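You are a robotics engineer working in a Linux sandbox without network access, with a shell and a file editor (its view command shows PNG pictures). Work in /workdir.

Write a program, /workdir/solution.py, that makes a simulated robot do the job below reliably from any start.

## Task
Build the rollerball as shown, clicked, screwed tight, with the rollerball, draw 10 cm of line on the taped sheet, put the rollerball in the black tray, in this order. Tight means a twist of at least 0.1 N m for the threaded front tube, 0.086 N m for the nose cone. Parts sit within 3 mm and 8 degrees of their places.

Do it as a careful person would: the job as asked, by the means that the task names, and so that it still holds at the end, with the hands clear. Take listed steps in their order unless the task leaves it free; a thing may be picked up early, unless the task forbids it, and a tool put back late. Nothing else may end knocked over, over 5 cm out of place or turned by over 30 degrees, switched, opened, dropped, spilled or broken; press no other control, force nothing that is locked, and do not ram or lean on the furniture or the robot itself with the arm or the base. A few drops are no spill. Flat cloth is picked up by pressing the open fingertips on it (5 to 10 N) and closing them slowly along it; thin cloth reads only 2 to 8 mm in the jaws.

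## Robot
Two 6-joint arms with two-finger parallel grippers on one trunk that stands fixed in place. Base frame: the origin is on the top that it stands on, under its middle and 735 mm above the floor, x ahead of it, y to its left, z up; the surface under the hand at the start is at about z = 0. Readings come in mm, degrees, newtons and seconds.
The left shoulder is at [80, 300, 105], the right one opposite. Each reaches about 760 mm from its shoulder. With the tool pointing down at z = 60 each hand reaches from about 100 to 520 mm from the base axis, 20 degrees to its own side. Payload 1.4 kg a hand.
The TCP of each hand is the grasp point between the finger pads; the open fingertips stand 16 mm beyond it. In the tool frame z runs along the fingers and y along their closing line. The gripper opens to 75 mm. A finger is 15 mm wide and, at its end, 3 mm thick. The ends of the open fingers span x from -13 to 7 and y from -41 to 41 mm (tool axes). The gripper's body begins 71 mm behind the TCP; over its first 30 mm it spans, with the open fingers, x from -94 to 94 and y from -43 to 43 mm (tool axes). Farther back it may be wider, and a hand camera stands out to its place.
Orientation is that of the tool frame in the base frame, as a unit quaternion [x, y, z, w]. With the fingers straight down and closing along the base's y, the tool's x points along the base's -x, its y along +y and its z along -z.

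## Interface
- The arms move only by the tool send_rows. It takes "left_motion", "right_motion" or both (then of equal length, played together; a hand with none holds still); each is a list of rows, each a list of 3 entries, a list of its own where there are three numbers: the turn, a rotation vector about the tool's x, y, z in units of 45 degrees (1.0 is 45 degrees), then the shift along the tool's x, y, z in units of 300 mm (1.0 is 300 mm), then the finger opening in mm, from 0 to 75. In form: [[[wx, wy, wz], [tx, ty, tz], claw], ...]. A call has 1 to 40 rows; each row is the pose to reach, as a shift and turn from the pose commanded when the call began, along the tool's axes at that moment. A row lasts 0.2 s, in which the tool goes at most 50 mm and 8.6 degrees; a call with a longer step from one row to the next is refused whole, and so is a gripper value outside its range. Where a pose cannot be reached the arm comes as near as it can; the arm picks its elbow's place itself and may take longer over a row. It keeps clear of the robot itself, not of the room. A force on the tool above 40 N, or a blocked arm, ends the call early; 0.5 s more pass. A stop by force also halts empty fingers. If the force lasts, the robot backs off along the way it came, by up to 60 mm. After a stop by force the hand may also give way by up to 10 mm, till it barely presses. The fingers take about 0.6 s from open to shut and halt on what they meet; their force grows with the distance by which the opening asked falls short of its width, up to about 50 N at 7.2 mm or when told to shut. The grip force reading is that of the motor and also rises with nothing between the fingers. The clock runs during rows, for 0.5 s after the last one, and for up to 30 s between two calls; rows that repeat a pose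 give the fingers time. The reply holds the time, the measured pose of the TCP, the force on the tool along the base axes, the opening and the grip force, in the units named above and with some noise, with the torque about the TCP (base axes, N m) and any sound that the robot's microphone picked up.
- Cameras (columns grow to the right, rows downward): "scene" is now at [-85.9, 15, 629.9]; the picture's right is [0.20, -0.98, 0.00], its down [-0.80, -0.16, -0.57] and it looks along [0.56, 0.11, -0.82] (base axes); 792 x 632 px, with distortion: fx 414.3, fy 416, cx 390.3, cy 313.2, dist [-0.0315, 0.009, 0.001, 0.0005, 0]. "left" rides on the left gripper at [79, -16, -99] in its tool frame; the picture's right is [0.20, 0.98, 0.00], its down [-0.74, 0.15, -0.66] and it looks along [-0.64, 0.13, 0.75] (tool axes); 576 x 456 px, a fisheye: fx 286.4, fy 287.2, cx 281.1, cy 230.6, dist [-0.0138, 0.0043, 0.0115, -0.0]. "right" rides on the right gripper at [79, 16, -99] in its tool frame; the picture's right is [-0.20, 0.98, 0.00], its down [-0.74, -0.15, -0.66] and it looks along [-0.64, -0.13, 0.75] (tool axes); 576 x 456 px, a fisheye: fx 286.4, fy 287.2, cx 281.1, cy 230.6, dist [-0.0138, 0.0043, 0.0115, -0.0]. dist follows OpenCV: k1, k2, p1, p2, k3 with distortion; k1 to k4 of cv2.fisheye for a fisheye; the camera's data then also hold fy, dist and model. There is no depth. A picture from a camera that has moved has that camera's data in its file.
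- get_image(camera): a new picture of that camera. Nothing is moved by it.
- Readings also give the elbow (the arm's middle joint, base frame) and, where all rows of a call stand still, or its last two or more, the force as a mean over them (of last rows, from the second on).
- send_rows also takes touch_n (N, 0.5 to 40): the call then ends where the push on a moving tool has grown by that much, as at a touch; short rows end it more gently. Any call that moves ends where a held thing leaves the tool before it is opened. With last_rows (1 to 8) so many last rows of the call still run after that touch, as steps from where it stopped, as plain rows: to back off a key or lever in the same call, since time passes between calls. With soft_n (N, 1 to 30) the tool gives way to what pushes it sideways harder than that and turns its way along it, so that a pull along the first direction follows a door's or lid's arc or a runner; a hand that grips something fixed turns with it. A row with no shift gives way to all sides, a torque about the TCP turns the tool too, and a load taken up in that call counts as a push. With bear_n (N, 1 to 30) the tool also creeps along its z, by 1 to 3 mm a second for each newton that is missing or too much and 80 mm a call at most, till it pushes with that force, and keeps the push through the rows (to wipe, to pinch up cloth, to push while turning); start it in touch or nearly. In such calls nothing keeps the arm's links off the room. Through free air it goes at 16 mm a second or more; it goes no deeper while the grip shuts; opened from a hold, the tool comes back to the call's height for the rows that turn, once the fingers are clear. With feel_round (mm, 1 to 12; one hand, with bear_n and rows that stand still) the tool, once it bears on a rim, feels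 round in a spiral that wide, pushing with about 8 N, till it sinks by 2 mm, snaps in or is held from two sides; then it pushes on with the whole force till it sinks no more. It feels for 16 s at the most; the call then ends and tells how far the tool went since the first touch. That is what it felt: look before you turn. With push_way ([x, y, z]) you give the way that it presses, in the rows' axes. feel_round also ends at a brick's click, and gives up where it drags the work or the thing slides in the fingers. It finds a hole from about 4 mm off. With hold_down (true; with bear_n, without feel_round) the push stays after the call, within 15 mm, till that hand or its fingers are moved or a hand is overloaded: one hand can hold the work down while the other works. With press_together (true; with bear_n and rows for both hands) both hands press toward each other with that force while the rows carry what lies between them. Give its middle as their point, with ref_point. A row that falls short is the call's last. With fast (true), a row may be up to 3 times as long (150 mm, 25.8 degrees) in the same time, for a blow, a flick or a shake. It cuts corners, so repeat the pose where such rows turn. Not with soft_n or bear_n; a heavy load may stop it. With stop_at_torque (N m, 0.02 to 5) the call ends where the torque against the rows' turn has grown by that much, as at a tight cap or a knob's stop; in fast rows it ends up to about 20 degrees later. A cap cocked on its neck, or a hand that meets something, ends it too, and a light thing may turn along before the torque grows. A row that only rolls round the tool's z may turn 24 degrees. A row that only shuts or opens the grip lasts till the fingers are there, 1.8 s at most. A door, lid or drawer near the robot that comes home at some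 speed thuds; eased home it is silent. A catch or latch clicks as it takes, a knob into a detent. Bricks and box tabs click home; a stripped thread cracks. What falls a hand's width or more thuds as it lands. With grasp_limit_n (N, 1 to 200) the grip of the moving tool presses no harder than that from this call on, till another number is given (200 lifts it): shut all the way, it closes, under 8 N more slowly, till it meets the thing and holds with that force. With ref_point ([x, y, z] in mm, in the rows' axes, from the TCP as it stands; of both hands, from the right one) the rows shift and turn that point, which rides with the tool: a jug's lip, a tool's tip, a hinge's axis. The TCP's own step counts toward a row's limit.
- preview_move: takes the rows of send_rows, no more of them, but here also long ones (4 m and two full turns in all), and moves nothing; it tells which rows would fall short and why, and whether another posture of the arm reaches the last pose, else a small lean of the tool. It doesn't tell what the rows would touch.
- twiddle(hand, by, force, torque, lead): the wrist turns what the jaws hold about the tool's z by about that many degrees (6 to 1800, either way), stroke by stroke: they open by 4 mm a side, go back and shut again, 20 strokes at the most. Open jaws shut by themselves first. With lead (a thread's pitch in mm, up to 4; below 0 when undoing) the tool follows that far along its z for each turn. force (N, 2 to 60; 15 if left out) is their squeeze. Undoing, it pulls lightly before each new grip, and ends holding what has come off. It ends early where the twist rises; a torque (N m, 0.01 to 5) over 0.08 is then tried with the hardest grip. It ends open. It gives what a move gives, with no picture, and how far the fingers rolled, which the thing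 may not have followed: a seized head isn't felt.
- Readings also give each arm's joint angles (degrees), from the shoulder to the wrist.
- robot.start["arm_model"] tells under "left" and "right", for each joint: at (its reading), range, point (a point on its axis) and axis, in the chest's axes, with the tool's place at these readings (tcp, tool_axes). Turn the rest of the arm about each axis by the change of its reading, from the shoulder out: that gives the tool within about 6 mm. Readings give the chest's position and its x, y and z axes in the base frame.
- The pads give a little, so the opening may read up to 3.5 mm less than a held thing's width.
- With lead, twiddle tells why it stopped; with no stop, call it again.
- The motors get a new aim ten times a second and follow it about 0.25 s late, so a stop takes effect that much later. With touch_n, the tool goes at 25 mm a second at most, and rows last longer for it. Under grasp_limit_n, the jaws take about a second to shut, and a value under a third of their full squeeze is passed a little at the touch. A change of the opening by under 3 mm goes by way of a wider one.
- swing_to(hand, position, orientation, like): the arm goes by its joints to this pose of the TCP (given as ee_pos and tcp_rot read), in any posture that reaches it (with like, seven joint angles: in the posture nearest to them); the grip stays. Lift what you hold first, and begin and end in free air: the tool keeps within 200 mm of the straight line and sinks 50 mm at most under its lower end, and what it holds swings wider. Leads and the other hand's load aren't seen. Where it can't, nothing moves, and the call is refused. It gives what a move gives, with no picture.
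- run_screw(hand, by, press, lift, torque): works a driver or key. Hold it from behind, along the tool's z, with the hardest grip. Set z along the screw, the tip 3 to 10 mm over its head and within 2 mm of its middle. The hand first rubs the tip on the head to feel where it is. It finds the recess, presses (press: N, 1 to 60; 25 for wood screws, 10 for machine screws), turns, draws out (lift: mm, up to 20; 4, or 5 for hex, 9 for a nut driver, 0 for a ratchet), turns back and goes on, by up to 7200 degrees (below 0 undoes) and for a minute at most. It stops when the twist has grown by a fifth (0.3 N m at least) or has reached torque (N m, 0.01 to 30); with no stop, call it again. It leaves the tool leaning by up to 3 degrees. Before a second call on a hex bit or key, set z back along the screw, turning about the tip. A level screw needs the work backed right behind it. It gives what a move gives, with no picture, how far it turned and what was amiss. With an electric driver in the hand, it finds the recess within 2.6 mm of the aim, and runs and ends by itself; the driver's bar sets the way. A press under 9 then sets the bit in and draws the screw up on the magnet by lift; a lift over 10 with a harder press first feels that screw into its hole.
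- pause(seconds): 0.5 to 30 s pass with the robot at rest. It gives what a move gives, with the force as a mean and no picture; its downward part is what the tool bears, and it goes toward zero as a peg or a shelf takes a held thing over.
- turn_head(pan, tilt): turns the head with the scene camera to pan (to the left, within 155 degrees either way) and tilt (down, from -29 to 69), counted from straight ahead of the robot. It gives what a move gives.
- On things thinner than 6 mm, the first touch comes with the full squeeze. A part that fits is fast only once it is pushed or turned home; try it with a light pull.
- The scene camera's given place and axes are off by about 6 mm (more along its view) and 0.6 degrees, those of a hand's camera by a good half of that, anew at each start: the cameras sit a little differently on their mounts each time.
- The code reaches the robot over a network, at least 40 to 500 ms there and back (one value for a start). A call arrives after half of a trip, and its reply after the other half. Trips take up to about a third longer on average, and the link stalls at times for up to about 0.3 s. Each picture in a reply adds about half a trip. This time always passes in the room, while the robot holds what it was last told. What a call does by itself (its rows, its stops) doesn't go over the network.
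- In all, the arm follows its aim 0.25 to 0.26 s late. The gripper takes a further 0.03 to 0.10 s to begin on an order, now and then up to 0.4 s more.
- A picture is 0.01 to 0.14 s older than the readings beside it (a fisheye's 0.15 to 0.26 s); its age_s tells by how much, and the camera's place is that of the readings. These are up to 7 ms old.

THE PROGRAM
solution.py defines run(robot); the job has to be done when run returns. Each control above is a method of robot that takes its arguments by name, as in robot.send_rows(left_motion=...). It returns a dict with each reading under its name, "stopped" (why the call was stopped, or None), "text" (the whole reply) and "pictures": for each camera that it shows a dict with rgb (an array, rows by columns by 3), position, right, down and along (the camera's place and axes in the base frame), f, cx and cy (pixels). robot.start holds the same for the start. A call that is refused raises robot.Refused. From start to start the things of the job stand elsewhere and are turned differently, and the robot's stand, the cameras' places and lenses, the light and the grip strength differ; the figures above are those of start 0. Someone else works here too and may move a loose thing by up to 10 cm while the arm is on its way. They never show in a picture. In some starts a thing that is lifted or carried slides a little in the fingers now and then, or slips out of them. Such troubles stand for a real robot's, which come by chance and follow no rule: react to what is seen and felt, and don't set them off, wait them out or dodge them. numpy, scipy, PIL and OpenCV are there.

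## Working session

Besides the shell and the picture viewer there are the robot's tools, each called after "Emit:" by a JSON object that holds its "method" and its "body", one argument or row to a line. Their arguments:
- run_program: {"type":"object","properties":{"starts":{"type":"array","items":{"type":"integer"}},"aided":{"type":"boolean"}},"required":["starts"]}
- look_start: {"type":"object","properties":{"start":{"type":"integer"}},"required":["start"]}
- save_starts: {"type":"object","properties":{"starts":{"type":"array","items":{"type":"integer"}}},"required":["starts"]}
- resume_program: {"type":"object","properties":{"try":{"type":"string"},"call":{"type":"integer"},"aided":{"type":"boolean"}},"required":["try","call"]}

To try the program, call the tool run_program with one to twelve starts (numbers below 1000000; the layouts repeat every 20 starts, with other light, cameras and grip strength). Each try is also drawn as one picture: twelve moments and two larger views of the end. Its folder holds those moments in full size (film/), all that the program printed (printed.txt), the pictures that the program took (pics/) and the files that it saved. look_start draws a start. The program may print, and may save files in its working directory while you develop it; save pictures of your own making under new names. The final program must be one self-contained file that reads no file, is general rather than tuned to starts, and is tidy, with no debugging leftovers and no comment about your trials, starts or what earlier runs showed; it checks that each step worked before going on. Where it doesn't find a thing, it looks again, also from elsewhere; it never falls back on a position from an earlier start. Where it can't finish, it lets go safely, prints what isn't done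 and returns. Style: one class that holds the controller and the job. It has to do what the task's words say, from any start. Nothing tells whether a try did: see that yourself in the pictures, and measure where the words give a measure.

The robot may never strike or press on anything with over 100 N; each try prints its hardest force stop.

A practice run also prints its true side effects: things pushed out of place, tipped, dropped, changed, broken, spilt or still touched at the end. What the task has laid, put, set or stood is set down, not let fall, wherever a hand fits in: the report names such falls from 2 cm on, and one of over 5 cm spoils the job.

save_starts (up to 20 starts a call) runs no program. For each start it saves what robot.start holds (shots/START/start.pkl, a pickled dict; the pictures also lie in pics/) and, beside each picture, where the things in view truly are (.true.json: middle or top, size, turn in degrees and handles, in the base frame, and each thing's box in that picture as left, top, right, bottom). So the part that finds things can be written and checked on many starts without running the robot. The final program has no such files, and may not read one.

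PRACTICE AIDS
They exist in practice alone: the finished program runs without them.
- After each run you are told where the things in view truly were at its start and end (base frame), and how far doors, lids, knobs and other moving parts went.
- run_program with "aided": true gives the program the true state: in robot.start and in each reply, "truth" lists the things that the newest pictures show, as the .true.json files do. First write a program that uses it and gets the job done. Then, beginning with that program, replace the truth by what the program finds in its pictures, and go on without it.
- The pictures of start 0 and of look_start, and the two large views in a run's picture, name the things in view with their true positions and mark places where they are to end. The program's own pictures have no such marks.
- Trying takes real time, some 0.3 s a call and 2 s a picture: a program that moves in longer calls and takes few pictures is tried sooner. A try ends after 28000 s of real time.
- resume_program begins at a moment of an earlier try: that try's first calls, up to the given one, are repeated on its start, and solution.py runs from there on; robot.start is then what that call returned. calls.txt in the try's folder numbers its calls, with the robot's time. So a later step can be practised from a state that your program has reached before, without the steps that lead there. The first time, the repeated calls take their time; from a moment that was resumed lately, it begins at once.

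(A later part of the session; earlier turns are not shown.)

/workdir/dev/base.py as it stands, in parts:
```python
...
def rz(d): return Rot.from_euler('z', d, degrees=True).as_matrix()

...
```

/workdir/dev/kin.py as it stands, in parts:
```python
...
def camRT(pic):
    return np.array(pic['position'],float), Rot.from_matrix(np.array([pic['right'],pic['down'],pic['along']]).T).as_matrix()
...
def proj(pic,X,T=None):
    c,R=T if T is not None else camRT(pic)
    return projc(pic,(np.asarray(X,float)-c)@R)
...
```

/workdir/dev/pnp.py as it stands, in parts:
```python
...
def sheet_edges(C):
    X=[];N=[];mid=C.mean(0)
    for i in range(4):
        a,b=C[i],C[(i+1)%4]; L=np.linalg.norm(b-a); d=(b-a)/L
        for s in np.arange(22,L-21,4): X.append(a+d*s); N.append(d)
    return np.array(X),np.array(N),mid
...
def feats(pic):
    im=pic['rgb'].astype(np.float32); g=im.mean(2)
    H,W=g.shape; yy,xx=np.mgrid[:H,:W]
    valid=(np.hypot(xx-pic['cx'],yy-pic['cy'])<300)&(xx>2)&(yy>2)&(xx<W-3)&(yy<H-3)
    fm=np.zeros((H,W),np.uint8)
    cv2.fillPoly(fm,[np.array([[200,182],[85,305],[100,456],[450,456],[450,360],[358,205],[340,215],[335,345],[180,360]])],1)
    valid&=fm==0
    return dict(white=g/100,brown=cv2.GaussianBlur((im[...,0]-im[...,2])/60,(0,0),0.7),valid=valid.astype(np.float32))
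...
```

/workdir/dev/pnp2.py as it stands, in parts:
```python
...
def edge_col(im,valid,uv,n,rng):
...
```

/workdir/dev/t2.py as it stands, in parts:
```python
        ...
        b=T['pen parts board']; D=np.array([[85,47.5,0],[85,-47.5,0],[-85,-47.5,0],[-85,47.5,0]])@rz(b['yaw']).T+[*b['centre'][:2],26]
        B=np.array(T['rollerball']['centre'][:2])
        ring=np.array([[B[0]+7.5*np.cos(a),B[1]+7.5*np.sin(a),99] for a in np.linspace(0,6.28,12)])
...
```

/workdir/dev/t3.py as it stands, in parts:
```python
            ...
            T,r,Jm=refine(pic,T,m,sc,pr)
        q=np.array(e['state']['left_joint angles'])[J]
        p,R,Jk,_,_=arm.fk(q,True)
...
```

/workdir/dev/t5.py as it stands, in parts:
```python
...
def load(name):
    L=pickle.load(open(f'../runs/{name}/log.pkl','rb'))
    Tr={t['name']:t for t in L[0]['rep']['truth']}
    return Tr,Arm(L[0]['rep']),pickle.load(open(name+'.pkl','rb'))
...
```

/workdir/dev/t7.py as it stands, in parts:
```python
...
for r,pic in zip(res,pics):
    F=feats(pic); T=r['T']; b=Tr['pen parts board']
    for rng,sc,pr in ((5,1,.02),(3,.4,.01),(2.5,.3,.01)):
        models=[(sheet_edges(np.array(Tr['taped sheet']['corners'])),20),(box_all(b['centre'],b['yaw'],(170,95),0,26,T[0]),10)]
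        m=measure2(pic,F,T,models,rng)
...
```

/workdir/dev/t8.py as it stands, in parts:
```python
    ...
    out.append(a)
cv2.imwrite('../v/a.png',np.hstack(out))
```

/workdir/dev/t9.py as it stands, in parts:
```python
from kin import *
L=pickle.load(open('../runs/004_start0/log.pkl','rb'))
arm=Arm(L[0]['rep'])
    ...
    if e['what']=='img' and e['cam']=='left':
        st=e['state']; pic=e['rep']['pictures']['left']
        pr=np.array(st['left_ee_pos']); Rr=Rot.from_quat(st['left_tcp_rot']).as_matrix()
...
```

View /workdir/v/a.png

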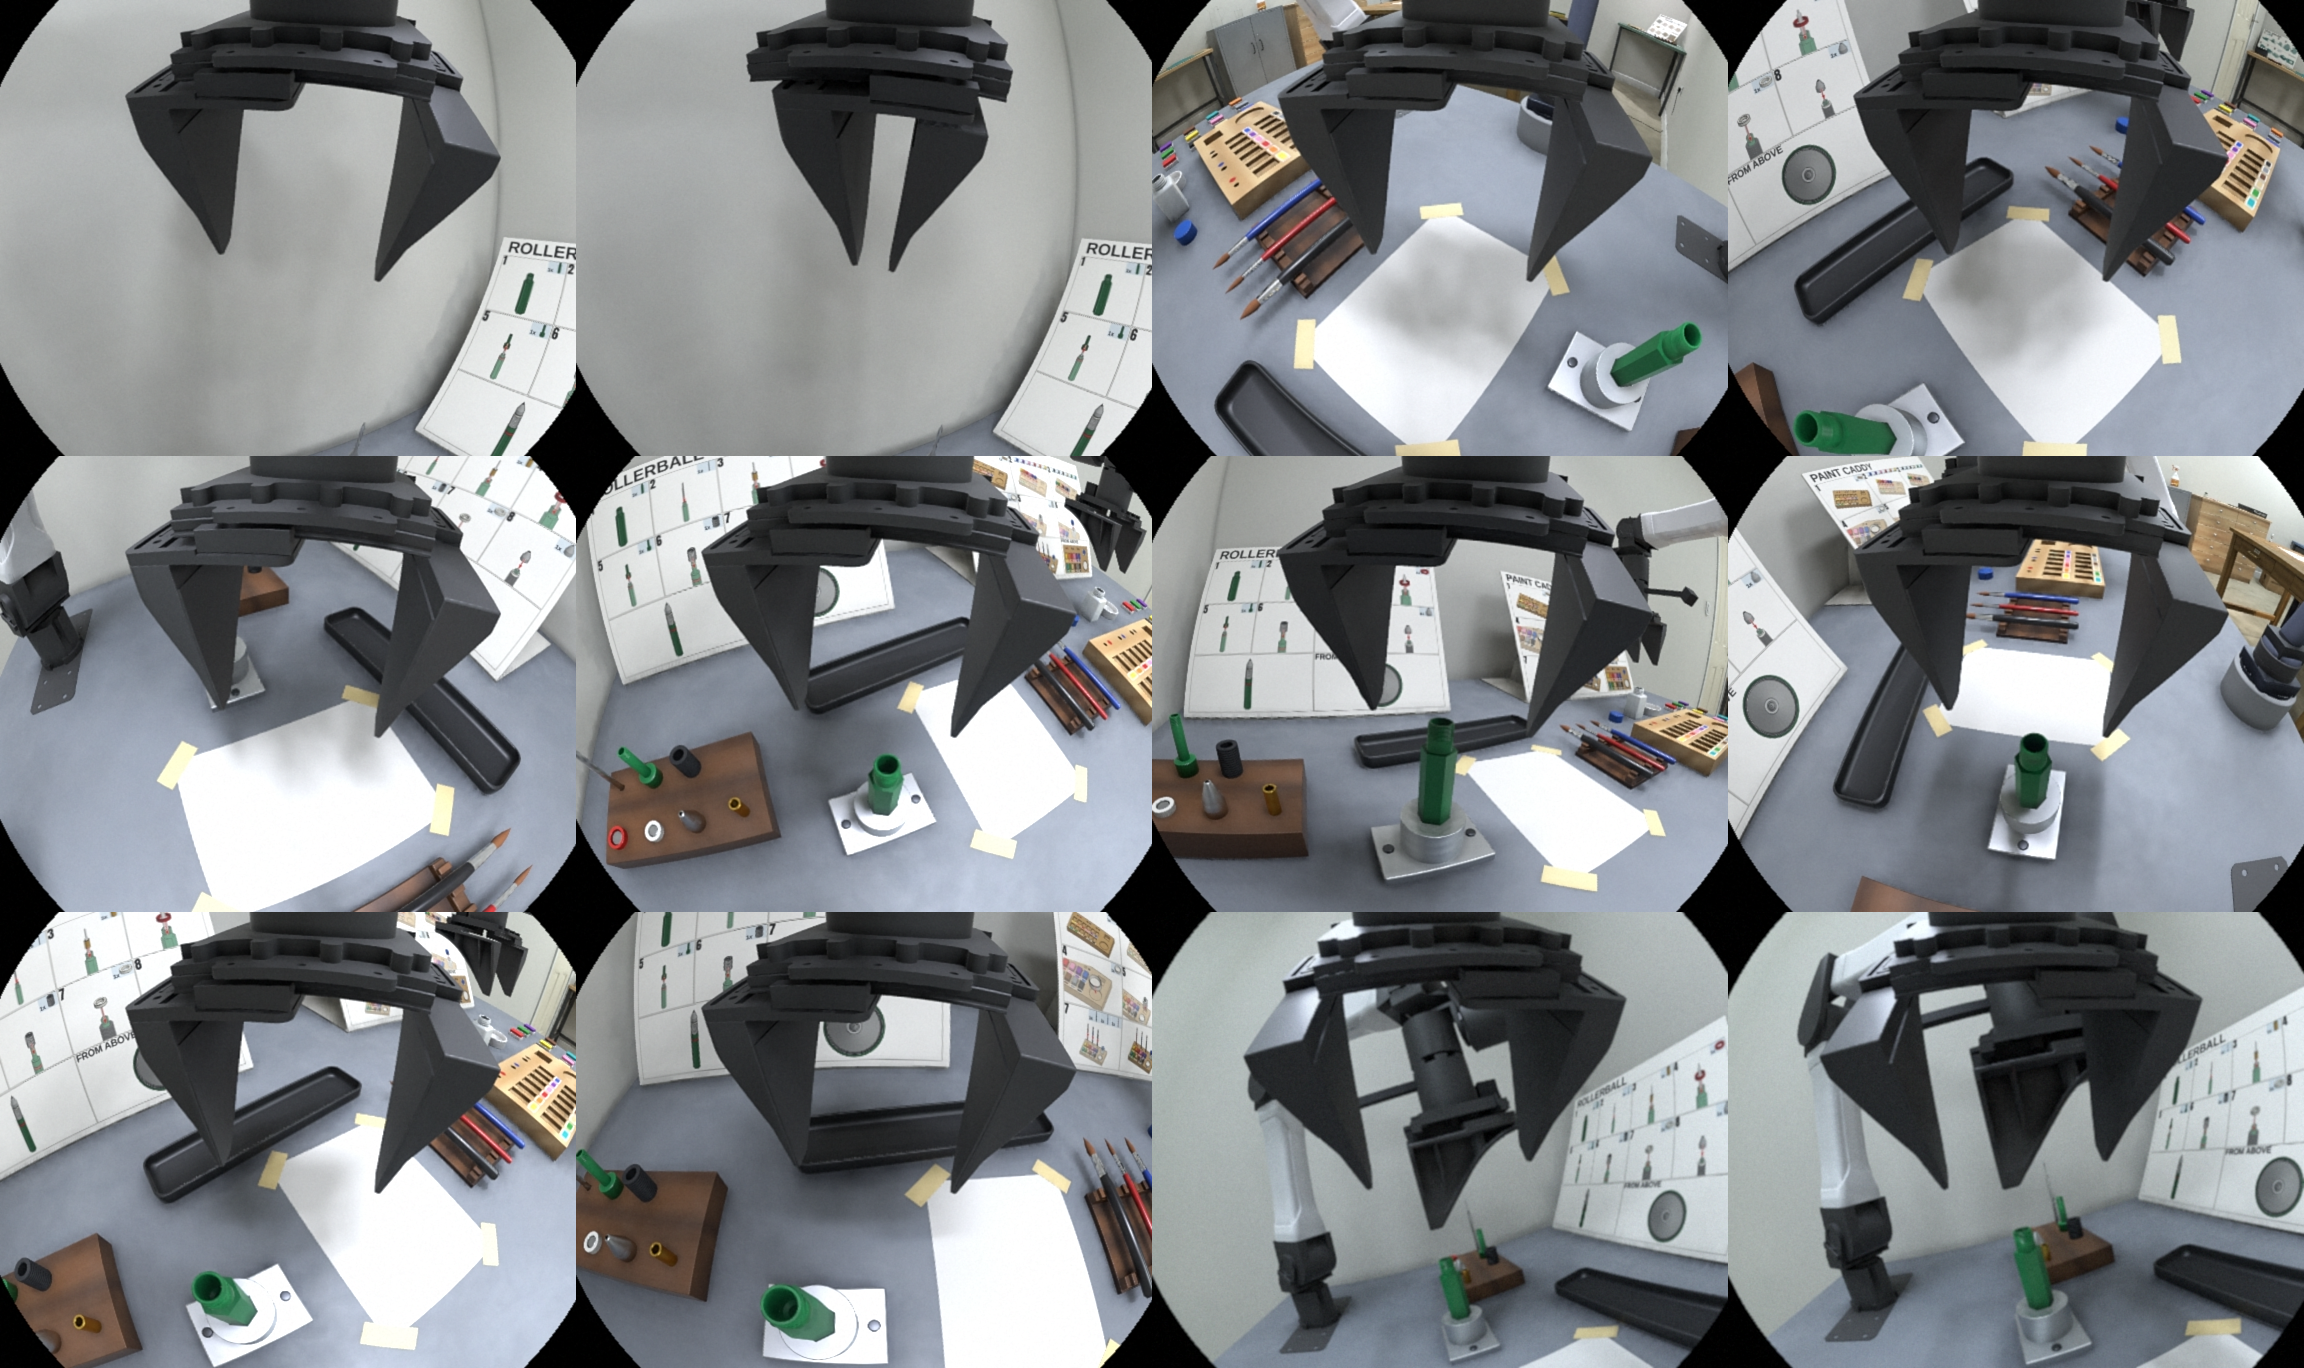

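```bash
cd /workdir/dev; cat > geo.py <<'EOF'
from pnp2 import *
from scipy.optimize._numdiff import approx_derivative
Z=np.array([0,0,1.])
def line(a,b,n):
    a=np.array(a,float);b=np.array(b,float); d=(b-a)/np.linalg.norm(b-a)
    return np.linspace(a,b,n),np.tile(d,(n,1))
def circ(c,r,n=24):
    a=np.arange(n)*2*np.pi/n; u=np.c_[np.cos(a),np.sin(a),0*a]
    return np.array(c)+r*u,np.cross(Z,u)
def sil(c,r0,z0,r1,z1,cam,n=6):
    v=cam[:2]-np.array(c[:2]); D=np.linalg.norm(v); a0=np.arctan2(v[1],v[0])
    rc=r0+(r1-r0)*(cam[2]-z0)/(z1-z0); da=np.arccos(np.clip(rc/D,-1,1)); X=[];T=[]
    for s in (-1,1):
        u=np.array([np.cos(a0+s*da),np.sin(a0+s*da),0]); t=(np.arange(n)+0.5)/n
        a=np.r_[c[:2],z0]+r0*u; b=np.r_[c[:2],z1]+r1*u
        X.append(a+t[:,None]*(b-a)); T.append(np.tile((b-a)/np.linalg.norm(b-a),(n,1)))
    return np.vstack(X),np.vstack(T)
def rect(c,yaw,lx,ly,z,m,n):
    cs=np.c_[np.array([[1,1],[-1,1],[-1,-1],[1,-1]])*[lx/2,ly/2],np.zeros(4)]@rz(yaw).T+[c[0],c[1],z]; out=[]
    for i in range(4):
        a,b=cs[i],cs[(i+1)%4]; d=(b-a)/np.linalg.norm(b-a); out.append(line(a+m*d,b-m*d,n))
    return np.vstack([o[0] for o in out]),np.vstack([o[1] for o in out])
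def visible(X,cam,solids):
    d=cam-X; d/=np.linalg.norm(d,axis=1)[:,None]
    P=X[:,None]+d[:,None]*np.r_[np.arange(1.,20,1),np.arange(20,150,2.5)][None,:,None]
    hid=np.zeros(len(X),bool)
    for c,ri,ro,z0,z1 in solids:
        r=np.hypot(P[...,0]-c[0],P[...,1]-c[1]); hid|=((r<ro-0.25)&(r>ri+0.25)&(P[...,2]>z0+0.2)&(P[...,2]<z1-0.2)).any(1)
    return ~hid
def finger_mask(pics):
    g=np.max([p['rgb'].mean(2) for p in pics],0)
    m=(cv2.GaussianBlur(g.astype(np.float32),(0,0),1)<85).astype(np.uint8); m[340:]=1
    m=cv2.dilate(m,np.ones((7,7)))
    return (1-m).astype(np.float32)
class Fit:
    def __init__(s,views,par,model,solids,pose,gamma=1):
        s.views=views; s.model=model; s.solids=solids; s.pose=pose
        s.names=list(par); s.x0=np.concatenate([np.atleast_1d(par[k][0]) for k in par]).astype(float)
        s.sig=np.concatenate([np.broadcast_to(par[k][1],np.atleast_1d(par[k][0]).shape) for k in par]).astype(float)
        s.sl={};i=0
        for k in par: n=np.atleast_1d(par[k][0]).size; s.sl[k]=slice(i,i+n); i+=n
        s.x=s.x0.copy()
        for v in views: v['im']=255*(v['pic']['rgb'].astype(np.float32)/255)**gamma
    def P(s,x=None):
        x=s.x if x is None else x
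        return {k:x[v] for k,v in s.sl.items()}
    def pts(s,p,i):
        T=s.pose(p,i,s.views[i]); m=s.model(p,T[0])
        return T,np.vstack([a[1][0] for a in m]),np.vstack([a[1][1] for a in m]),np.concatenate([[a[0]]*len(a[1][0]) for a in m])
    def measure(s,rng,thr=12,only=None):
        p=s.P()
        for i,v in enumerate(s.views):
            T,X,D,nm=s.pts(p,i); pic=v['pic']
            uv=proj(pic,X,T); t=proj(pic,X+D*0.2,T)-uv; t/=np.linalg.norm(t,axis=1)[:,None]; n=np.stack([t[:,1],-t[:,0]],1)
            d,g=edge_col(v['im'],v['valid'],uv,n,rng)
            ok=(g>thr)&visible(X,T[0],s.solids(p))&(uv>3).all(1)&(uv<[572,452]).all(1)
            if only: ok&=np.isin(nm,only)
            v['m']=(ok,(uv+n*d[:,None])[ok],n[ok],nm[ok])
    def rv(s,p,i):
        v=s.views[i]; T,X,D,nm=s.pts(p,i); ok,U,N,_=v['m']
        return ((proj(v['pic'],X[ok],T)-U)*N).sum(1)
    def solve(s,sc,it=3,sd=0.5):
        n=len(s.x); fr=s.sl.get('free',slice(0,0))
        for k in range(it):
            H=np.diag(1/s.sig**2); g=(s.x-s.x0)/s.sig**2
            for i in range(len(s.views)):
                idx=[j for j in range(n) if s.sig[j]>1e-3 and (not fr.start<=j<fr.stop or (j-fr.start)//6==i)]
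                r=s.rv(s.P(),i)
                if not len(r): continue
                Jm=np.zeros((len(r),len(idx)))
                for a,j in enumerate(idx):
                    y=s.x.copy(); y[j]+=1e-3; Jm[:,a]=(s.rv(s.P(y),i)-r)/1e-3
                w=1/(1+(r/sc)**2)/sd**2
                H[np.ix_(idx,idx)]+=Jm.T@(Jm*w[:,None]); g[idx]+=Jm.T@(r*w)
            s.x-=np.linalg.solve(H,g)
        s.cov=np.linalg.inv(H)
    def report(s):
        p=s.P(); R=np.concatenate([s.rv(p,i) for i in range(len(s.views))]); nm=np.concatenate([v['m'][3] for v in s.views])
        print(' '.join('%s:%d/%.2f'%(k,(nm==k).sum(),np.median(np.abs(R[nm==k]))) for k in np.unique(nm)))
        print({k:v.round(2).tolist() for k,v in p.items() if k!='free'})
    def draw(s,i,box=None,k=1):
        v=s.views[i]; im=v['pic']['rgb'][...,::-1].copy(); im=(255*(im/255.)**0.75).astype(np.uint8)
        im=cv2.resize(im,None,fx=k,fy=k,interpolation=cv2.INTER_CUBIC)
        T,X,D,nm=s.pts(s.P(),i); uv=proj(v['pic'],X,T); vis=visible(X,T[0],s.solids(s.P()))
        ok,U,N,_=v['m']; e=np.full(len(X),9.); e[ok]=s.rv(s.P(),i)
        for u,a in zip(uv[vis],e[vis]): cv2.circle(im,np.int32(((u+.5)*k-.5).round()),1 if k<3 else 2,(255,255,0) if abs(a)<0.4 else ((0,0,255) if a<9 else (255,0,255)),-1)
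        if box is not None:
            c=proj(v['pic'],np.array(box[0]),T); w=box[1]; x,y=np.clip(np.int32(c)-w,0,[576-2*w,456-2*w]); im=im[y*k:(y+2*w)*k,x*k:(x+2*w)*k]
        return im[::-1,::-1]
def load(name,cam='left'):
    L=pickle.load(open(f'../runs/{name}/log.pkl','rb'))
    Tr={t['name']:t for t in L[0]['rep']['truth']}; arm=Arm(L[0]['rep'],cam); V=[]
    for e in L:
        if e['what']=='img' and e['cam']==cam:
            pic=e['rep']['pictures'][cam]; q=np.array(e['state'][cam+'_joint angles'])[J]
            V.append(dict(pic=pic,q=q,T0=camRT(pic),fk=arm.fk(q,True),st=e['state']))
    return Tr,arm,V
def pose(p,i,v):
    pp,R,Jk,A,P=v['fk']; dq=p['dq'].copy()
    if 'grav' in p:
        com=pp-R[:,2]*110
        for j,jj in enumerate((1,2,3)): dq[jj]+=p['grav'][j]*(np.cross(com-P[jj],[0,0,-1])@A[jj])/100
    c,Rc=v['T0']
    for j in range(5,-1,-1):
        Rj=cv2.Rodrigues(A[j]*np.radians(dq[j]))[0]; c=P[j]+Rj@(c-P[j]); Rc=Rj@Rc
    Rt=Rc@v['T0'][1].T@R
    c=c+Rt@p['mount'][:3]; Rc=cv2.Rodrigues(Rt@np.radians(p['mount'][3:]))[0]@Rc
    if 'free' in p:
        f=p['free'][6*i:6*i+6]; c=c+f[:3]; Rc=cv2.Rodrigues(np.radians(f[3:]))[0]@Rc
    return c,Rc
EOF
cat > g1.py <<'EOF'
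from geo import *
import sys
Tr,arm,V=load(sys.argv[1]); V=V[5:]
if len(sys.argv)>2: V+=[v for i,v in enumerate(load(sys.argv[2])[2]) if i<6 or i>16]
valid=finger_mask([v['pic'] for v in V])
for v in V: v['valid']=valid
S=Tr['taped sheet']['centre']; b=Tr['pen parts board']; B=Tr['rollerball']['centre']
G=dict(red=(-66,-26),white=(-22,-26),cone=(22,-26),brass=(66,-26),tube=(-22,26),sleeve=(22,26))
def pos(p,k): return np.r_[p['board'][:2],0]+rz(p['board'][2])@np.r_[G[k],0]
def model(p,cam):
    bd=p['board']; h=p['bdim'][2]
    m=[('sheet',rect(S,0,176,p['sw'][0],0,22,20)),('board',rect(bd,bd[2],*p['bdim'],4,20)),
       ('plate',rect(B,0,*p['plate'],3,10)),('cup',circ([B[0],B[1],p['cup'][1]],p['cup'][0])),
       ('screw',circ([B[0],B[1]+p['screw'][0],p['screw'][2]],p['screw'][1],10)),('screw',circ([B[0],B[1]-p['screw'][0],p['screw'][2]],p['screw'][1],10)),
       ('neck',circ([B[0],B[1],p['neck'][2]],p['neck'][0])),('bore',circ([B[0],B[1],p['neck'][2]],p['neck'][1])),
       ('neckside',sil(B,p['neck'][3],86,p['neck'][3],97,cam,4))]
    a=np.radians(np.arange(6)*60); H=np.c_[np.cos(a),np.sin(a)]*p['hex'][0]+B[:2]
    an=np.arctan2(*(H-cam[:2]).T[::-1]); an=(an-an[0]+np.pi)%(2*np.pi)
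    for k in (an.argmin(),an.argmax()): m.append(('hex',line([*H[k],36],[*H[k],78],10)))
    for k in ('red','white','brass'):
        c=pos(p,k); m+=[(k,circ(c+[0,0,h+p[k][2]],p[k][0],12)),(k+'i',circ(c+[0,0,h+p[k][2]],p[k][1],12))]
    return m
def solids(p):
    h=p['bdim'][2]
    return [(B,-1,p['cup'][0],8,p['cup'][1]),(B,-1,9.3,8,83),(B,p['neck'][1],p['neck'][0],83,99),(pos(p,'tube'),-1,11,h,h+11),(pos(p,'tube'),-1,6,h,h+52),(pos(p,'sleeve'),-1,11,h,h+27),(pos(p,'cone'),-1,9,h,h+25)]
par=dict(dq=(np.zeros(6),3),mount=(np.zeros(6),[3,3,3,.4,.4,.4]),grav=(np.zeros(3),1),free=(np.zeros(6*len(V)),np.tile([1,1,1,.3,.3,.3],len(V))),
  sw=([125],.5),board=([*b['centre'][:2],b['yaw']],[.4,.4,.4]),bdim=([170,95,26],1),plate=([44,70,8],3),cup=([20,30],3),screw=([27,3.5,8.5],2),neck=([8,5.7,99,8],1),hex=([10.4],1),
  red=([10.5,8,6],1),white=([9,5.5,5],1),brass=([5,3.4,20],1))
F=Fit(V,par,model,solids,pose)
# coarse: sheet only, by polarity
from scipy.optimize import least_squares
def coarse(F):
    for rng,sc in ((30,8),(20,4),(10,2),(5,1)):
        p=F.P(); M=[]
        for i,v in enumerate(V):
            Ft=feats(v['pic']); Ft['valid']=valid
            M.append(measure(v['pic'],Ft,pose(p,i,v),[(sheet_edges(np.array(Tr['taped sheet']['corners'])),'white',0.15)],rng)[0])
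        def f(x):
            y=F.x.copy(); y[:12]=x; p=F.P(y)
            return np.r_[np.concatenate([((proj(v['pic'],m[0],pose(p,i,v))-m[1])*m[2]).sum(1) for i,(v,m) in enumerate(zip(V,M))]),x/F.sig[:12]]
        F.x[:12]=least_squares(f,F.x[:12],loss='cauchy',f_scale=sc,max_nfev=15).x
coarse(F); print(F.x[:12])
F.measure(6,only=['sheet','board']); F.solve(1.5,2)
for rng,sc in ((4,1),(3,.6),(2,.4),(2,.3)):
    F.measure(rng); F.solve(sc,2)
F.report()
p=F.P()
for i,v in enumerate(V):
    T=pose(p,i,v);T0=v['T0'];pp,R,Jk,_,_=v['fk']
    q=dict(p); q.pop('free'); T0=pose(q,i,v)
    dR=T[1]@T0[1].T; dp=T[0]+dR@(pp-T0[0])-pp
    print(i,v['m'][0].sum(),'q',v['q'].round(),'dp',dp.round(1),'dR',rv(dR),'dq',np.degrees(np.linalg.solve(Jk,np.r_[dp,np.radians(rv(dR))])))
pickle.dump((F.x,F.sl),open(sys.argv[1]+'.fit','wb'))
cv2.imwrite('../v/a.png',np.vstack([np.hstack([F.draw(i,([B[0],B[1],50],80),4) for i in (7,9,11)]),np.hstack([F.draw(i,([*b['centre'][:2],26],80),4) for i in (7,8,10)])]))
EOF
time python3 g1.py 005_start17
```

```text
[ 0.33  0.37  0.73 -1.37 -0.21 -2.2  -2.24  1.41 -4.56 -0.3   0.17 -0.07]
board:529/0.09 bore:302/0.17 brass:106/0.08 brassi:107/0.09 cup:231/0.22 hex:242/0.09 neck:136/0.70 neckside:76/0.17 plate:451/0.14 red:46/0.47 redi:46/0.38 screw:222/0.12 sheet:1082/0.07 white:87/0.08 whitei:93/0.15
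{'dq': [0.64, -1.14, 0.15, -0.73, 0.19, -1.74], 'mount': [-0.83, 2.57, -0.24, -0.06, 0.01, -0.06], 'grav': [0.29, 0.14, 0.36], 'sw': [125.27], 'board': [320.18, 330.24, -88.11], 'bdim': [169.85, 94.61, 25.4], 'plate': [48.53, 74.59, 6.66], 'cup': [20.74, 33.14], 'screw': [30.0, 3.87, 8.09], 'neck': [6.72, 5.56, 98.98, 7.19], 'hex': [10.34], 'red': [9.13, 8.55, 4.78], 'white': [9.05, 5.28, 5.15], 'brass': [2.83, 2.82, 20.04]}
0 202 q [ 56.  15.  93.  72.  90. -97.] dp [ 0.6 -0.8  0. ] dR [-0.   -0.13  0.14] dq [ 0.04  0.17 -0.2  -0.04  0.1   0.18]
1 106 q [ 55.  20.  86.  73.  90. -63.] dp [-0.1 -0.6 -0.2] dR [-0.11 -0.06 -0.01] dq [ 0.06 -0.02  0.06 -0.16 -0.02  0.05]
2 87 q [ 52.  25.  80.  75.  90. -31.] dp [ 0.2 -0.5 -0.2] dR [-0.14 -0.01 -0.08] dq [-0.01  0.01  0.01 -0.14 -0.08 -0.09]
3 168 q [48. 26. 78. 76. 90.  0.] dp [ 0.3 -0.5 -0.1] dR [-0.02 -0.03 -0.07] dq [ 0.03  0.12 -0.15 -0.    0.01 -0.04]
4 248 q [45. 25. 80. 75. 90. 31.] dp [ 0.4  0.  -0.1] dR [ 0.05 -0.04 -0.09] dq [-0.01  0.08 -0.09  0.01  0.06 -0.11]
5 294 q [42. 20. 87. 73. 90. 64.] dp [ 1.2  0.7 -0.1] dR [-0.06 -0.07  0.06] dq [-0.22 -0.01  0.02 -0.1  -0.   -0.16]
6 112 q [41. 15. 93. 72. 90. 98.] dp [ 0.7 -0.3  0.1] dR [ 0.16 -0.18  0.09] dq [ 0.08  0.11 -0.21  0.08  0.24  0.17]
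7 330 q [31.  8. 93. 78. 90.  1.] dp [-1.  -0.5 -0.2] dR [-0.05  0.1   0.03] dq [ 0.12 -0.09  0.16 -0.   -0.09  0.15]
8 298 q [ 34. -13. 115.  58.  91.   4.] dp [-0.6  0.2 -0.1] dR [0.11 0.02 0.03] dq [ 0.1  -0.07  0.06  0.09  0.12  0.1 ]
9 298 q [ 38. -32. 133.  45.  94.   6.] dp [-0.2 -0.1 -0.1] dR [ 0.31 -0.08  0.01] dq [ 0.35  0.11 -0.07  0.1   0.45  0.13]
10 277 q [ 27.  -1. 105.  73.  94.  57.] dp [-1.2 -0.2  0.4] dR [-0.03  0.04 -0.09] dq [ 0.12 -0.18  0.1   0.11 -0.04  0.03]
11 169 q [ 39.  -0. 104.  73.  86. -51.] dp [-0.3 -0.3 -0. ] dR [0.02 0.1  0.16] dq [ 0.06  0.08 -0.08  0.07 -0.04  0.21]
12 292 q [ 37.   2. 101.  67.  91.   7.] dp [-0.8 -0.7 -0.5] dR [ 0.12  0.05 -0.13] dq [0.24 0.05 0.05 0.01 0.08 0.1 ]
13 266 q [40. 19. 86. 75. 91.  0.] dp [ 0.8  0.7 -0.1] dR [ 0.05 -0.05  0.3 ] dq [-0.18  0.04 -0.02 -0.02  0.07  0.13]
14 283 q [29. 22. 86. 72. 90. 18.] dp [-0.4  0.3  0.5] dR [-0.12  0.01 -0.06] dq [-0.05 -0.16  0.12 -0.01 -0.1  -0.11]
15 326 q [22. 15. 82. 83. 90. 22.] dp [-0.6  0.4  0.3] dR [-0.21  0.07 -0.03] dq [-0.12 -0.17  0.16 -0.01 -0.22 -0.15]
real	0m11.387s
user	0m12.772s
sys	0m0.216s
```

View /workdir/v/a.png

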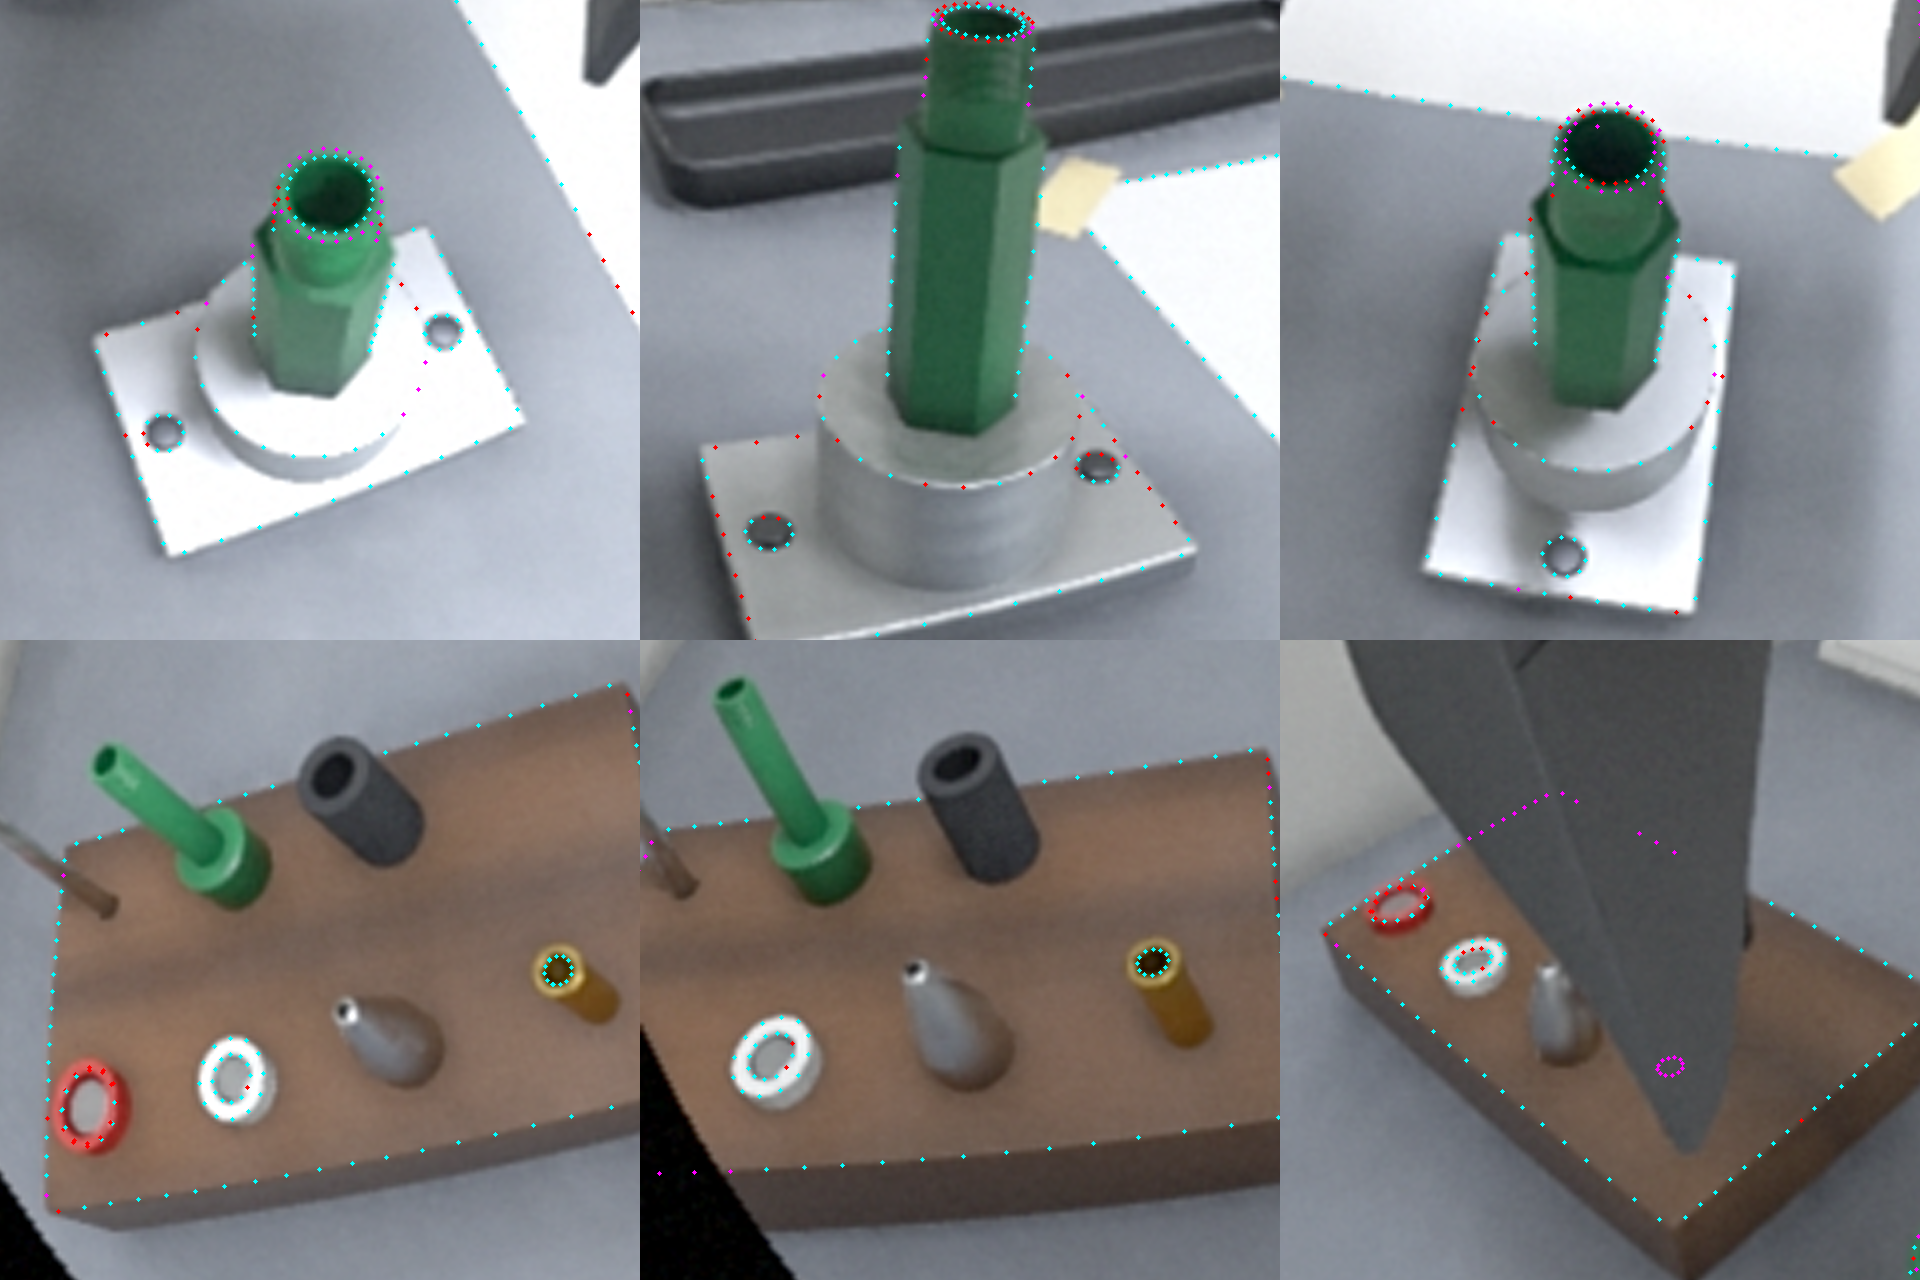

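```bash
cd /workdir/dev; sed -i "s/plate=(\[44,70,8\],3),cup=(\[20,30\],3),screw=(\[27,3.5,8.5\],2),neck=(\[8,5.7,99,8\],1)/plate=([48.5,74.5,7],1),cup=([20.8,33],1),screw=([30,3.9,8],1),neck=([7.3,5.6,99,7.3],.3)/" g1.py; time python3 g1.py 005_start0 003_start0
cat > g2.py <<'EOF'
from geo import *
out=[]
for name in ('005_start17',):
    Tr,arm,V=load(name)
    for k in (0,2,4):
        a=cv2.resize((255*np.clip(V[k]['pic']['rgb'][165:365,65:465,::-1]/140.,0,1)**0.8).astype(np.uint8),None,fx=2.4,fy=2.4,interpolation=cv2.INTER_CUBIC)
        for x in range(80,460,20): cv2.putText(a,str(x),(int((x-65)*2.4),12),0,.4,(0,0,255)); cv2.line(a,(int((x-65)*2.4),14),(int((x-65)*2.4),22),(0,0,255))
        for y in range(180,365,20): cv2.putText(a,str(y),(0,int((y-165)*2.4)),0,.4,(0,0,255)); cv2.line(a,(30,int((y-165)*2.4)),(40,int((y-165)*2.4)),(0,0,255))
        out.append(a)
L=pickle.load(open('../runs/004_start0/log.pkl','rb'))
I=[e['rep']['pictures'][e['cam']]['rgb'][::-1,::-1,::-1] for e in L if e['what']=='img']
a=cv2.resize((255*np.clip(I[7][190:350,180:500]/140.,0,1)**0.7).astype(np.uint8),(960,480),interpolation=cv2.INTER_CUBIC)
cv2.imwrite('../v/a.png',np.vstack([np.hstack(out[:2]),np.hstack([out[2],a])]))
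EOF
python3 g2.py
```

```text
[-2.41  0.7   0.86  0.54 -2.2   0.39  4.73 -1.56 -5.89 -0.35  0.39 -0.11]
board:1335/0.09 bore:693/0.18 brass:225/0.21 brassi:225/0.21 cup:628/0.25 hex:626/0.12 neck:698/0.18 neckside:183/0.20 plate:1102/0.15 red:148/0.33 redi:139/0.31 screw:562/0.14 sheet:2528/0.06 white:202/0.13 whitei:202/0.23
{'dq': [-1.85, 1.12, -1.36, 1.22, -1.49, 0.44], 'mount': [6.11, -0.64, -3.89, -0.06, 0.03, -0.02], 'grav': [-0.03, 0.59, -0.09], 'sw': [125.19], 'board': [293.41, 349.35, -120.48], 'bdim': [170.18, 94.99, 25.08], 'plate': [48.49, 74.46, 6.61], 'cup': [20.74, 33.12], 'screw': [30.0, 3.84, 8.04], 'neck': [5.54, 5.53, 99.05, 7.1], 'hex': [10.3], 'red': [9.14, 8.61, 5.06], 'white': [9.15, 4.96, 5.32], 'brass': [2.66, 2.65, 20.26]}
0 220 q [ 56.  15.  93.  72.  90. -98.] dp [-0.1  1.3 -0.1] dR [ 0.07 -0.25 -0.08] dq [ 0.01 -0.33  0.48 -0.23  0.24 -0.06]
1 145 q [ 55.  20.  86.  74.  90. -64.] dp [-1.2  0.5 -0.2] dR [ 0.05 -0.33 -0.27] dq [ 0.26 -0.44  0.69 -0.4   0.3  -0.01]
2 106 q [ 52.  25.  80.  75.  89. -32.] dp [-0.7  0.4 -0.3] dR [ 0.18 -0.15 -0.22] dq [ 0.17 -0.14  0.31 -0.11  0.23 -0.04]
3 201 q [48. 26. 78. 76. 90. -0.] dp [-1.   0.4 -0.3] dR [ 0.29 -0.13 -0.17] dq [ 0.22 -0.1   0.23 -0.    0.29  0.04]
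4 242 q [44. 24. 80. 75. 90. 31.] dp [-0.8  0.3 -0. ] dR [ 0.45 -0.05 -0.21] dq [ 0.23  0.12 -0.15  0.32  0.35  0.02]
5 318 q [42. 20. 87. 73. 90. 64.] dp [-0.4 -0.1  0.5] dR [ 0.23  0.05 -0.17] dq [ 0.13  0.15 -0.33  0.37  0.14 -0.04]
6 122 q [41. 14. 94. 72. 90. 98.] dp [ 0.1 -0.1  0.8] dR [ 0.27  0.06 -0.03] dq [ 0.08  0.24 -0.53  0.52  0.16  0.05]
7 357 q [31.  9. 93. 78. 90.  1.] dp [ 0.8 -1.2  0.2] dR [ 0.04 -0.3  -0.17] dq [ 0.24  0.07 -0.16 -0.15  0.19  0.07]
8 306 q [ 34. -13. 115.  58.  91.   4.] dp [ 2.   0.2 -0.6] dR [-0.34 -0.01 -0.16] dq [-0.51  0.15  0.06 -0.42 -0.49 -0.53]
9 271 q [ 37. -32. 133.  44.  94.   6.] dp [ 2.9  0.5 -0.8] dR [-0.67 -0.01 -0.4 ] dq [-1.33  0.06  0.32 -0.87 -1.42 -1.12]
10 275 q [ 28.  -1. 105.  74.  95.  58.] dp [ 1.2 -0.9  0.6] dR [-0.15 -0.15 -0.21] dq [ 0.03  0.15 -0.29 -0.07 -0.07 -0.18]
11 163 q [ 39.   0. 104.  73.  86. -50.] dp [ 1.7  0.9 -0.9] dR [-0.08 -0.26  0.15] dq [-0.33 -0.06  0.26 -0.45  0.09 -0.18]
12 305 q [ 37.   2. 101.  68.  91.   7.] dp [ 0.1 -0.3 -0.2] dR [-0.   -0.04 -0.35] dq [ 0.06  0.02  0.03 -0.09 -0.03 -0.29]
13 249 q [40. 18. 86. 75. 90.  0.] dp [0.9 0.1 0.3] dR [ 0.19 -0.26  0.08] dq [ 0.03  0.07 -0.19  0.04  0.32  0.12]
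14 288 q [29. 22. 86. 72. 90. 18.] dp [ 1.2 -2.2  1.5] dR [ 0.11 -0.1  -0.13] dq [ 0.29  0.43 -0.96  0.49  0.14  0.16]
15 333 q [23. 15. 82. 83. 90. 22.] dp [ 0.8 -2.8  1.1] dR [-0.05 -0.21 -0.19] dq [ 0.42  0.27 -0.63  0.15  0.03  0.23]
16 32 q [-14. -15. 108.  62.  91. -12.] dp [-2.7 -1.   0.8] dR [-0.23  0.34 -0.07] dq [-0.02 -0.22 -0.12  0.73 -0.16 -0.02]
17 115 q [-10. -12. 104.  70.  92. -32.] dp [-1.   1.9 -0.2] dR [-1.07  0.25  1.7 ] dq [-1.11  0.45 -0.49  0.49 -0.79  0.86]
18 42 q [-10.  -8. 102.  65.  91. -14.] dp [-1.8  1.2  1.9] dR [-1.07 -0.11  1.23] dq [-0.94 -0.12 -0.42  0.61 -0.89  0.66]
19 227 q [ -6.  -6.  98.  76.  91. -15.] dp [ 2.7 -2.   1.5] dR [-0.87 -0.04  0.65] dq [-0.09  0.69 -1.02  0.4  -0.74  0.73]
20 28 q [-16. -13. 106.  62.  87.  31.] dp [-2.2  0.  -1.3] dR [-0.13  0.52  0.21] dq [-0.11 -0.03  0.18  0.38  0.06  0.08]
21 374 q [29.  4. 95. 81. 90. 29.] dp [ 1.4 -0.  -0. ] dR [ 0.06 -0.16  0.02] dq [-0.06  0.17 -0.21 -0.07  0.13 -0.04]
22 307 q [24.  1. 99. 77. 90. 49.] dp [ 0.6 -1.5  0.9] dR [-0.02 -0.03 -0.27] dq [ 0.24  0.27 -0.47  0.16 -0.01 -0.03]
23 323 q [ 22. -12. 108.  74.  81.  40.] dp [ 0.3 -0.7 -0.4] dR [-0.11  0.01 -0.28] dq [ 0.07  0.13  0.02 -0.15 -0.15 -0.18]
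24 350 q [ 28.  -8. 109.  66.  90.  38.] dp [ 1.2 -0.1  0.2] dR [-0.27 -0.05 -0.18] dq [-0.26  0.09 -0.08 -0.19 -0.3  -0.38]
25 357 q [ 22. -10. 107.  73.  83.  24.] dp [ 1.  -0.6 -0.4] dR [-0.13 -0.04 -0.25] dq [-0.01  0.22 -0.08 -0.19 -0.14 -0.24]
26 344 q [21.  4. 93. 81. 84. 30.] dp [ 0.9 -1.5  0.9] dR [-0.04 -0.08 -0.14] dq [ 0.23  0.28 -0.51  0.14 -0.01  0.08]
27 350 q [ 30. -17. 109.  71.  86.   0.] dp [ 1.4  0.9 -1.1] dR [-0.24 -0.07 -0.03] dq [-0.52 -0.04  0.3  -0.41 -0.32 -0.48]
28 257 q [ 36. -17. 110.  70.  86. -18.] dp [ 1.4  1.3 -1.3] dR [-0.22 -0.02 -0.02] dq [-0.65 -0.09  0.37 -0.38 -0.35 -0.59]
29 359 q [33.  3. 92. 83. 97.  6.] dp [ 0.2 -0.5 -0.4] dR [-0.2  -0.34 -0.19] dq [ 0.09 -0.3   0.35 -0.46  0.01 -0.1 ]
30 326 q [ 28. -12. 112.  66.  94.  45.] dp [ 0.7 -1.   0.1] dR [-0.29 -0.11 -0.39] dq [-0.02  0.05 -0.02 -0.28 -0.29 -0.35]
31 222 q [ 37.  -6. 106.  65.  97. -20.] dp [ 0.7 -0.8 -0.6] dR [-0.42 -0.21 -0.32] dq [-0.08 -0.22  0.34 -0.58 -0.31 -0.33]
32 214 q [50. 29. 62. 88. 91. -0.] dp [-1.   0.8 -0.8] dR [ 0.45 -0.24 -0.  ] dq [ 0.24 -0.17  0.48 -0.11  0.48  0.23]
33 199 q [50. 24. 90. 64. 93. -0.] dp [ 0.7  1.8 -0.8] dR [0.25 0.07 0.01] dq [-0.21  0.06  0.15  0.02  0.1  -0.2 ]
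34 141 q [47. 31. 81. 67. 84.  6.] dp [-0.4  0.7 -0. ] dR [ 0.28 -0.04 -0.24] dq [ 0.08  0.02 -0.01  0.19  0.22 -0.16]
35 154 q [49. 27. 74. 71. 96. 12.] dp [-0.3  1.5 -0.2] dR [ 0.09  0.1  -0.05] dq [-0.11 -0.19  0.33 -0.02 -0.04 -0.16]
36 106 q [ 50.  25.  85.  65.  98. -11.] dp [ 0.2  1.2 -0.2] dR [ 0.2  -0.05 -0.02] dq [-0.06 -0.07  0.18 -0.    0.16 -0.09]
37 244 q [48. 30. 82. 68. 94. 47.] dp [-0.1  0.5  0.1] dR [ 0.37  0.11 -0.19] dq [ 0.05  0.27 -0.41  0.48  0.17 -0.15]
38 183 q [50. 22. 87. 63. 91. 14.] dp [-0.1  1.7 -0.4] dR [ 0.37  0.13 -0.07] dq [-0.09  0.04  0.05  0.27  0.12 -0.17]
39 125 q [41. 30. 77. 69. 84.  2.] dp [0.2 0.5 0.7] dR [ 0.21 -0.03 -0.01] dq [ 0.01  0.07 -0.27  0.32  0.18 -0.02]
40 216 q [51. 30. 77. 72. 97. 28.] dp [-0.2  1.2 -0. ] dR [ 0.27 -0.07 -0.06] dq [ 0.03 -0.08  0.16  0.09  0.23 -0.04]
real	0m27.196s
user	0m29.780s
sys	0m0.300s
```

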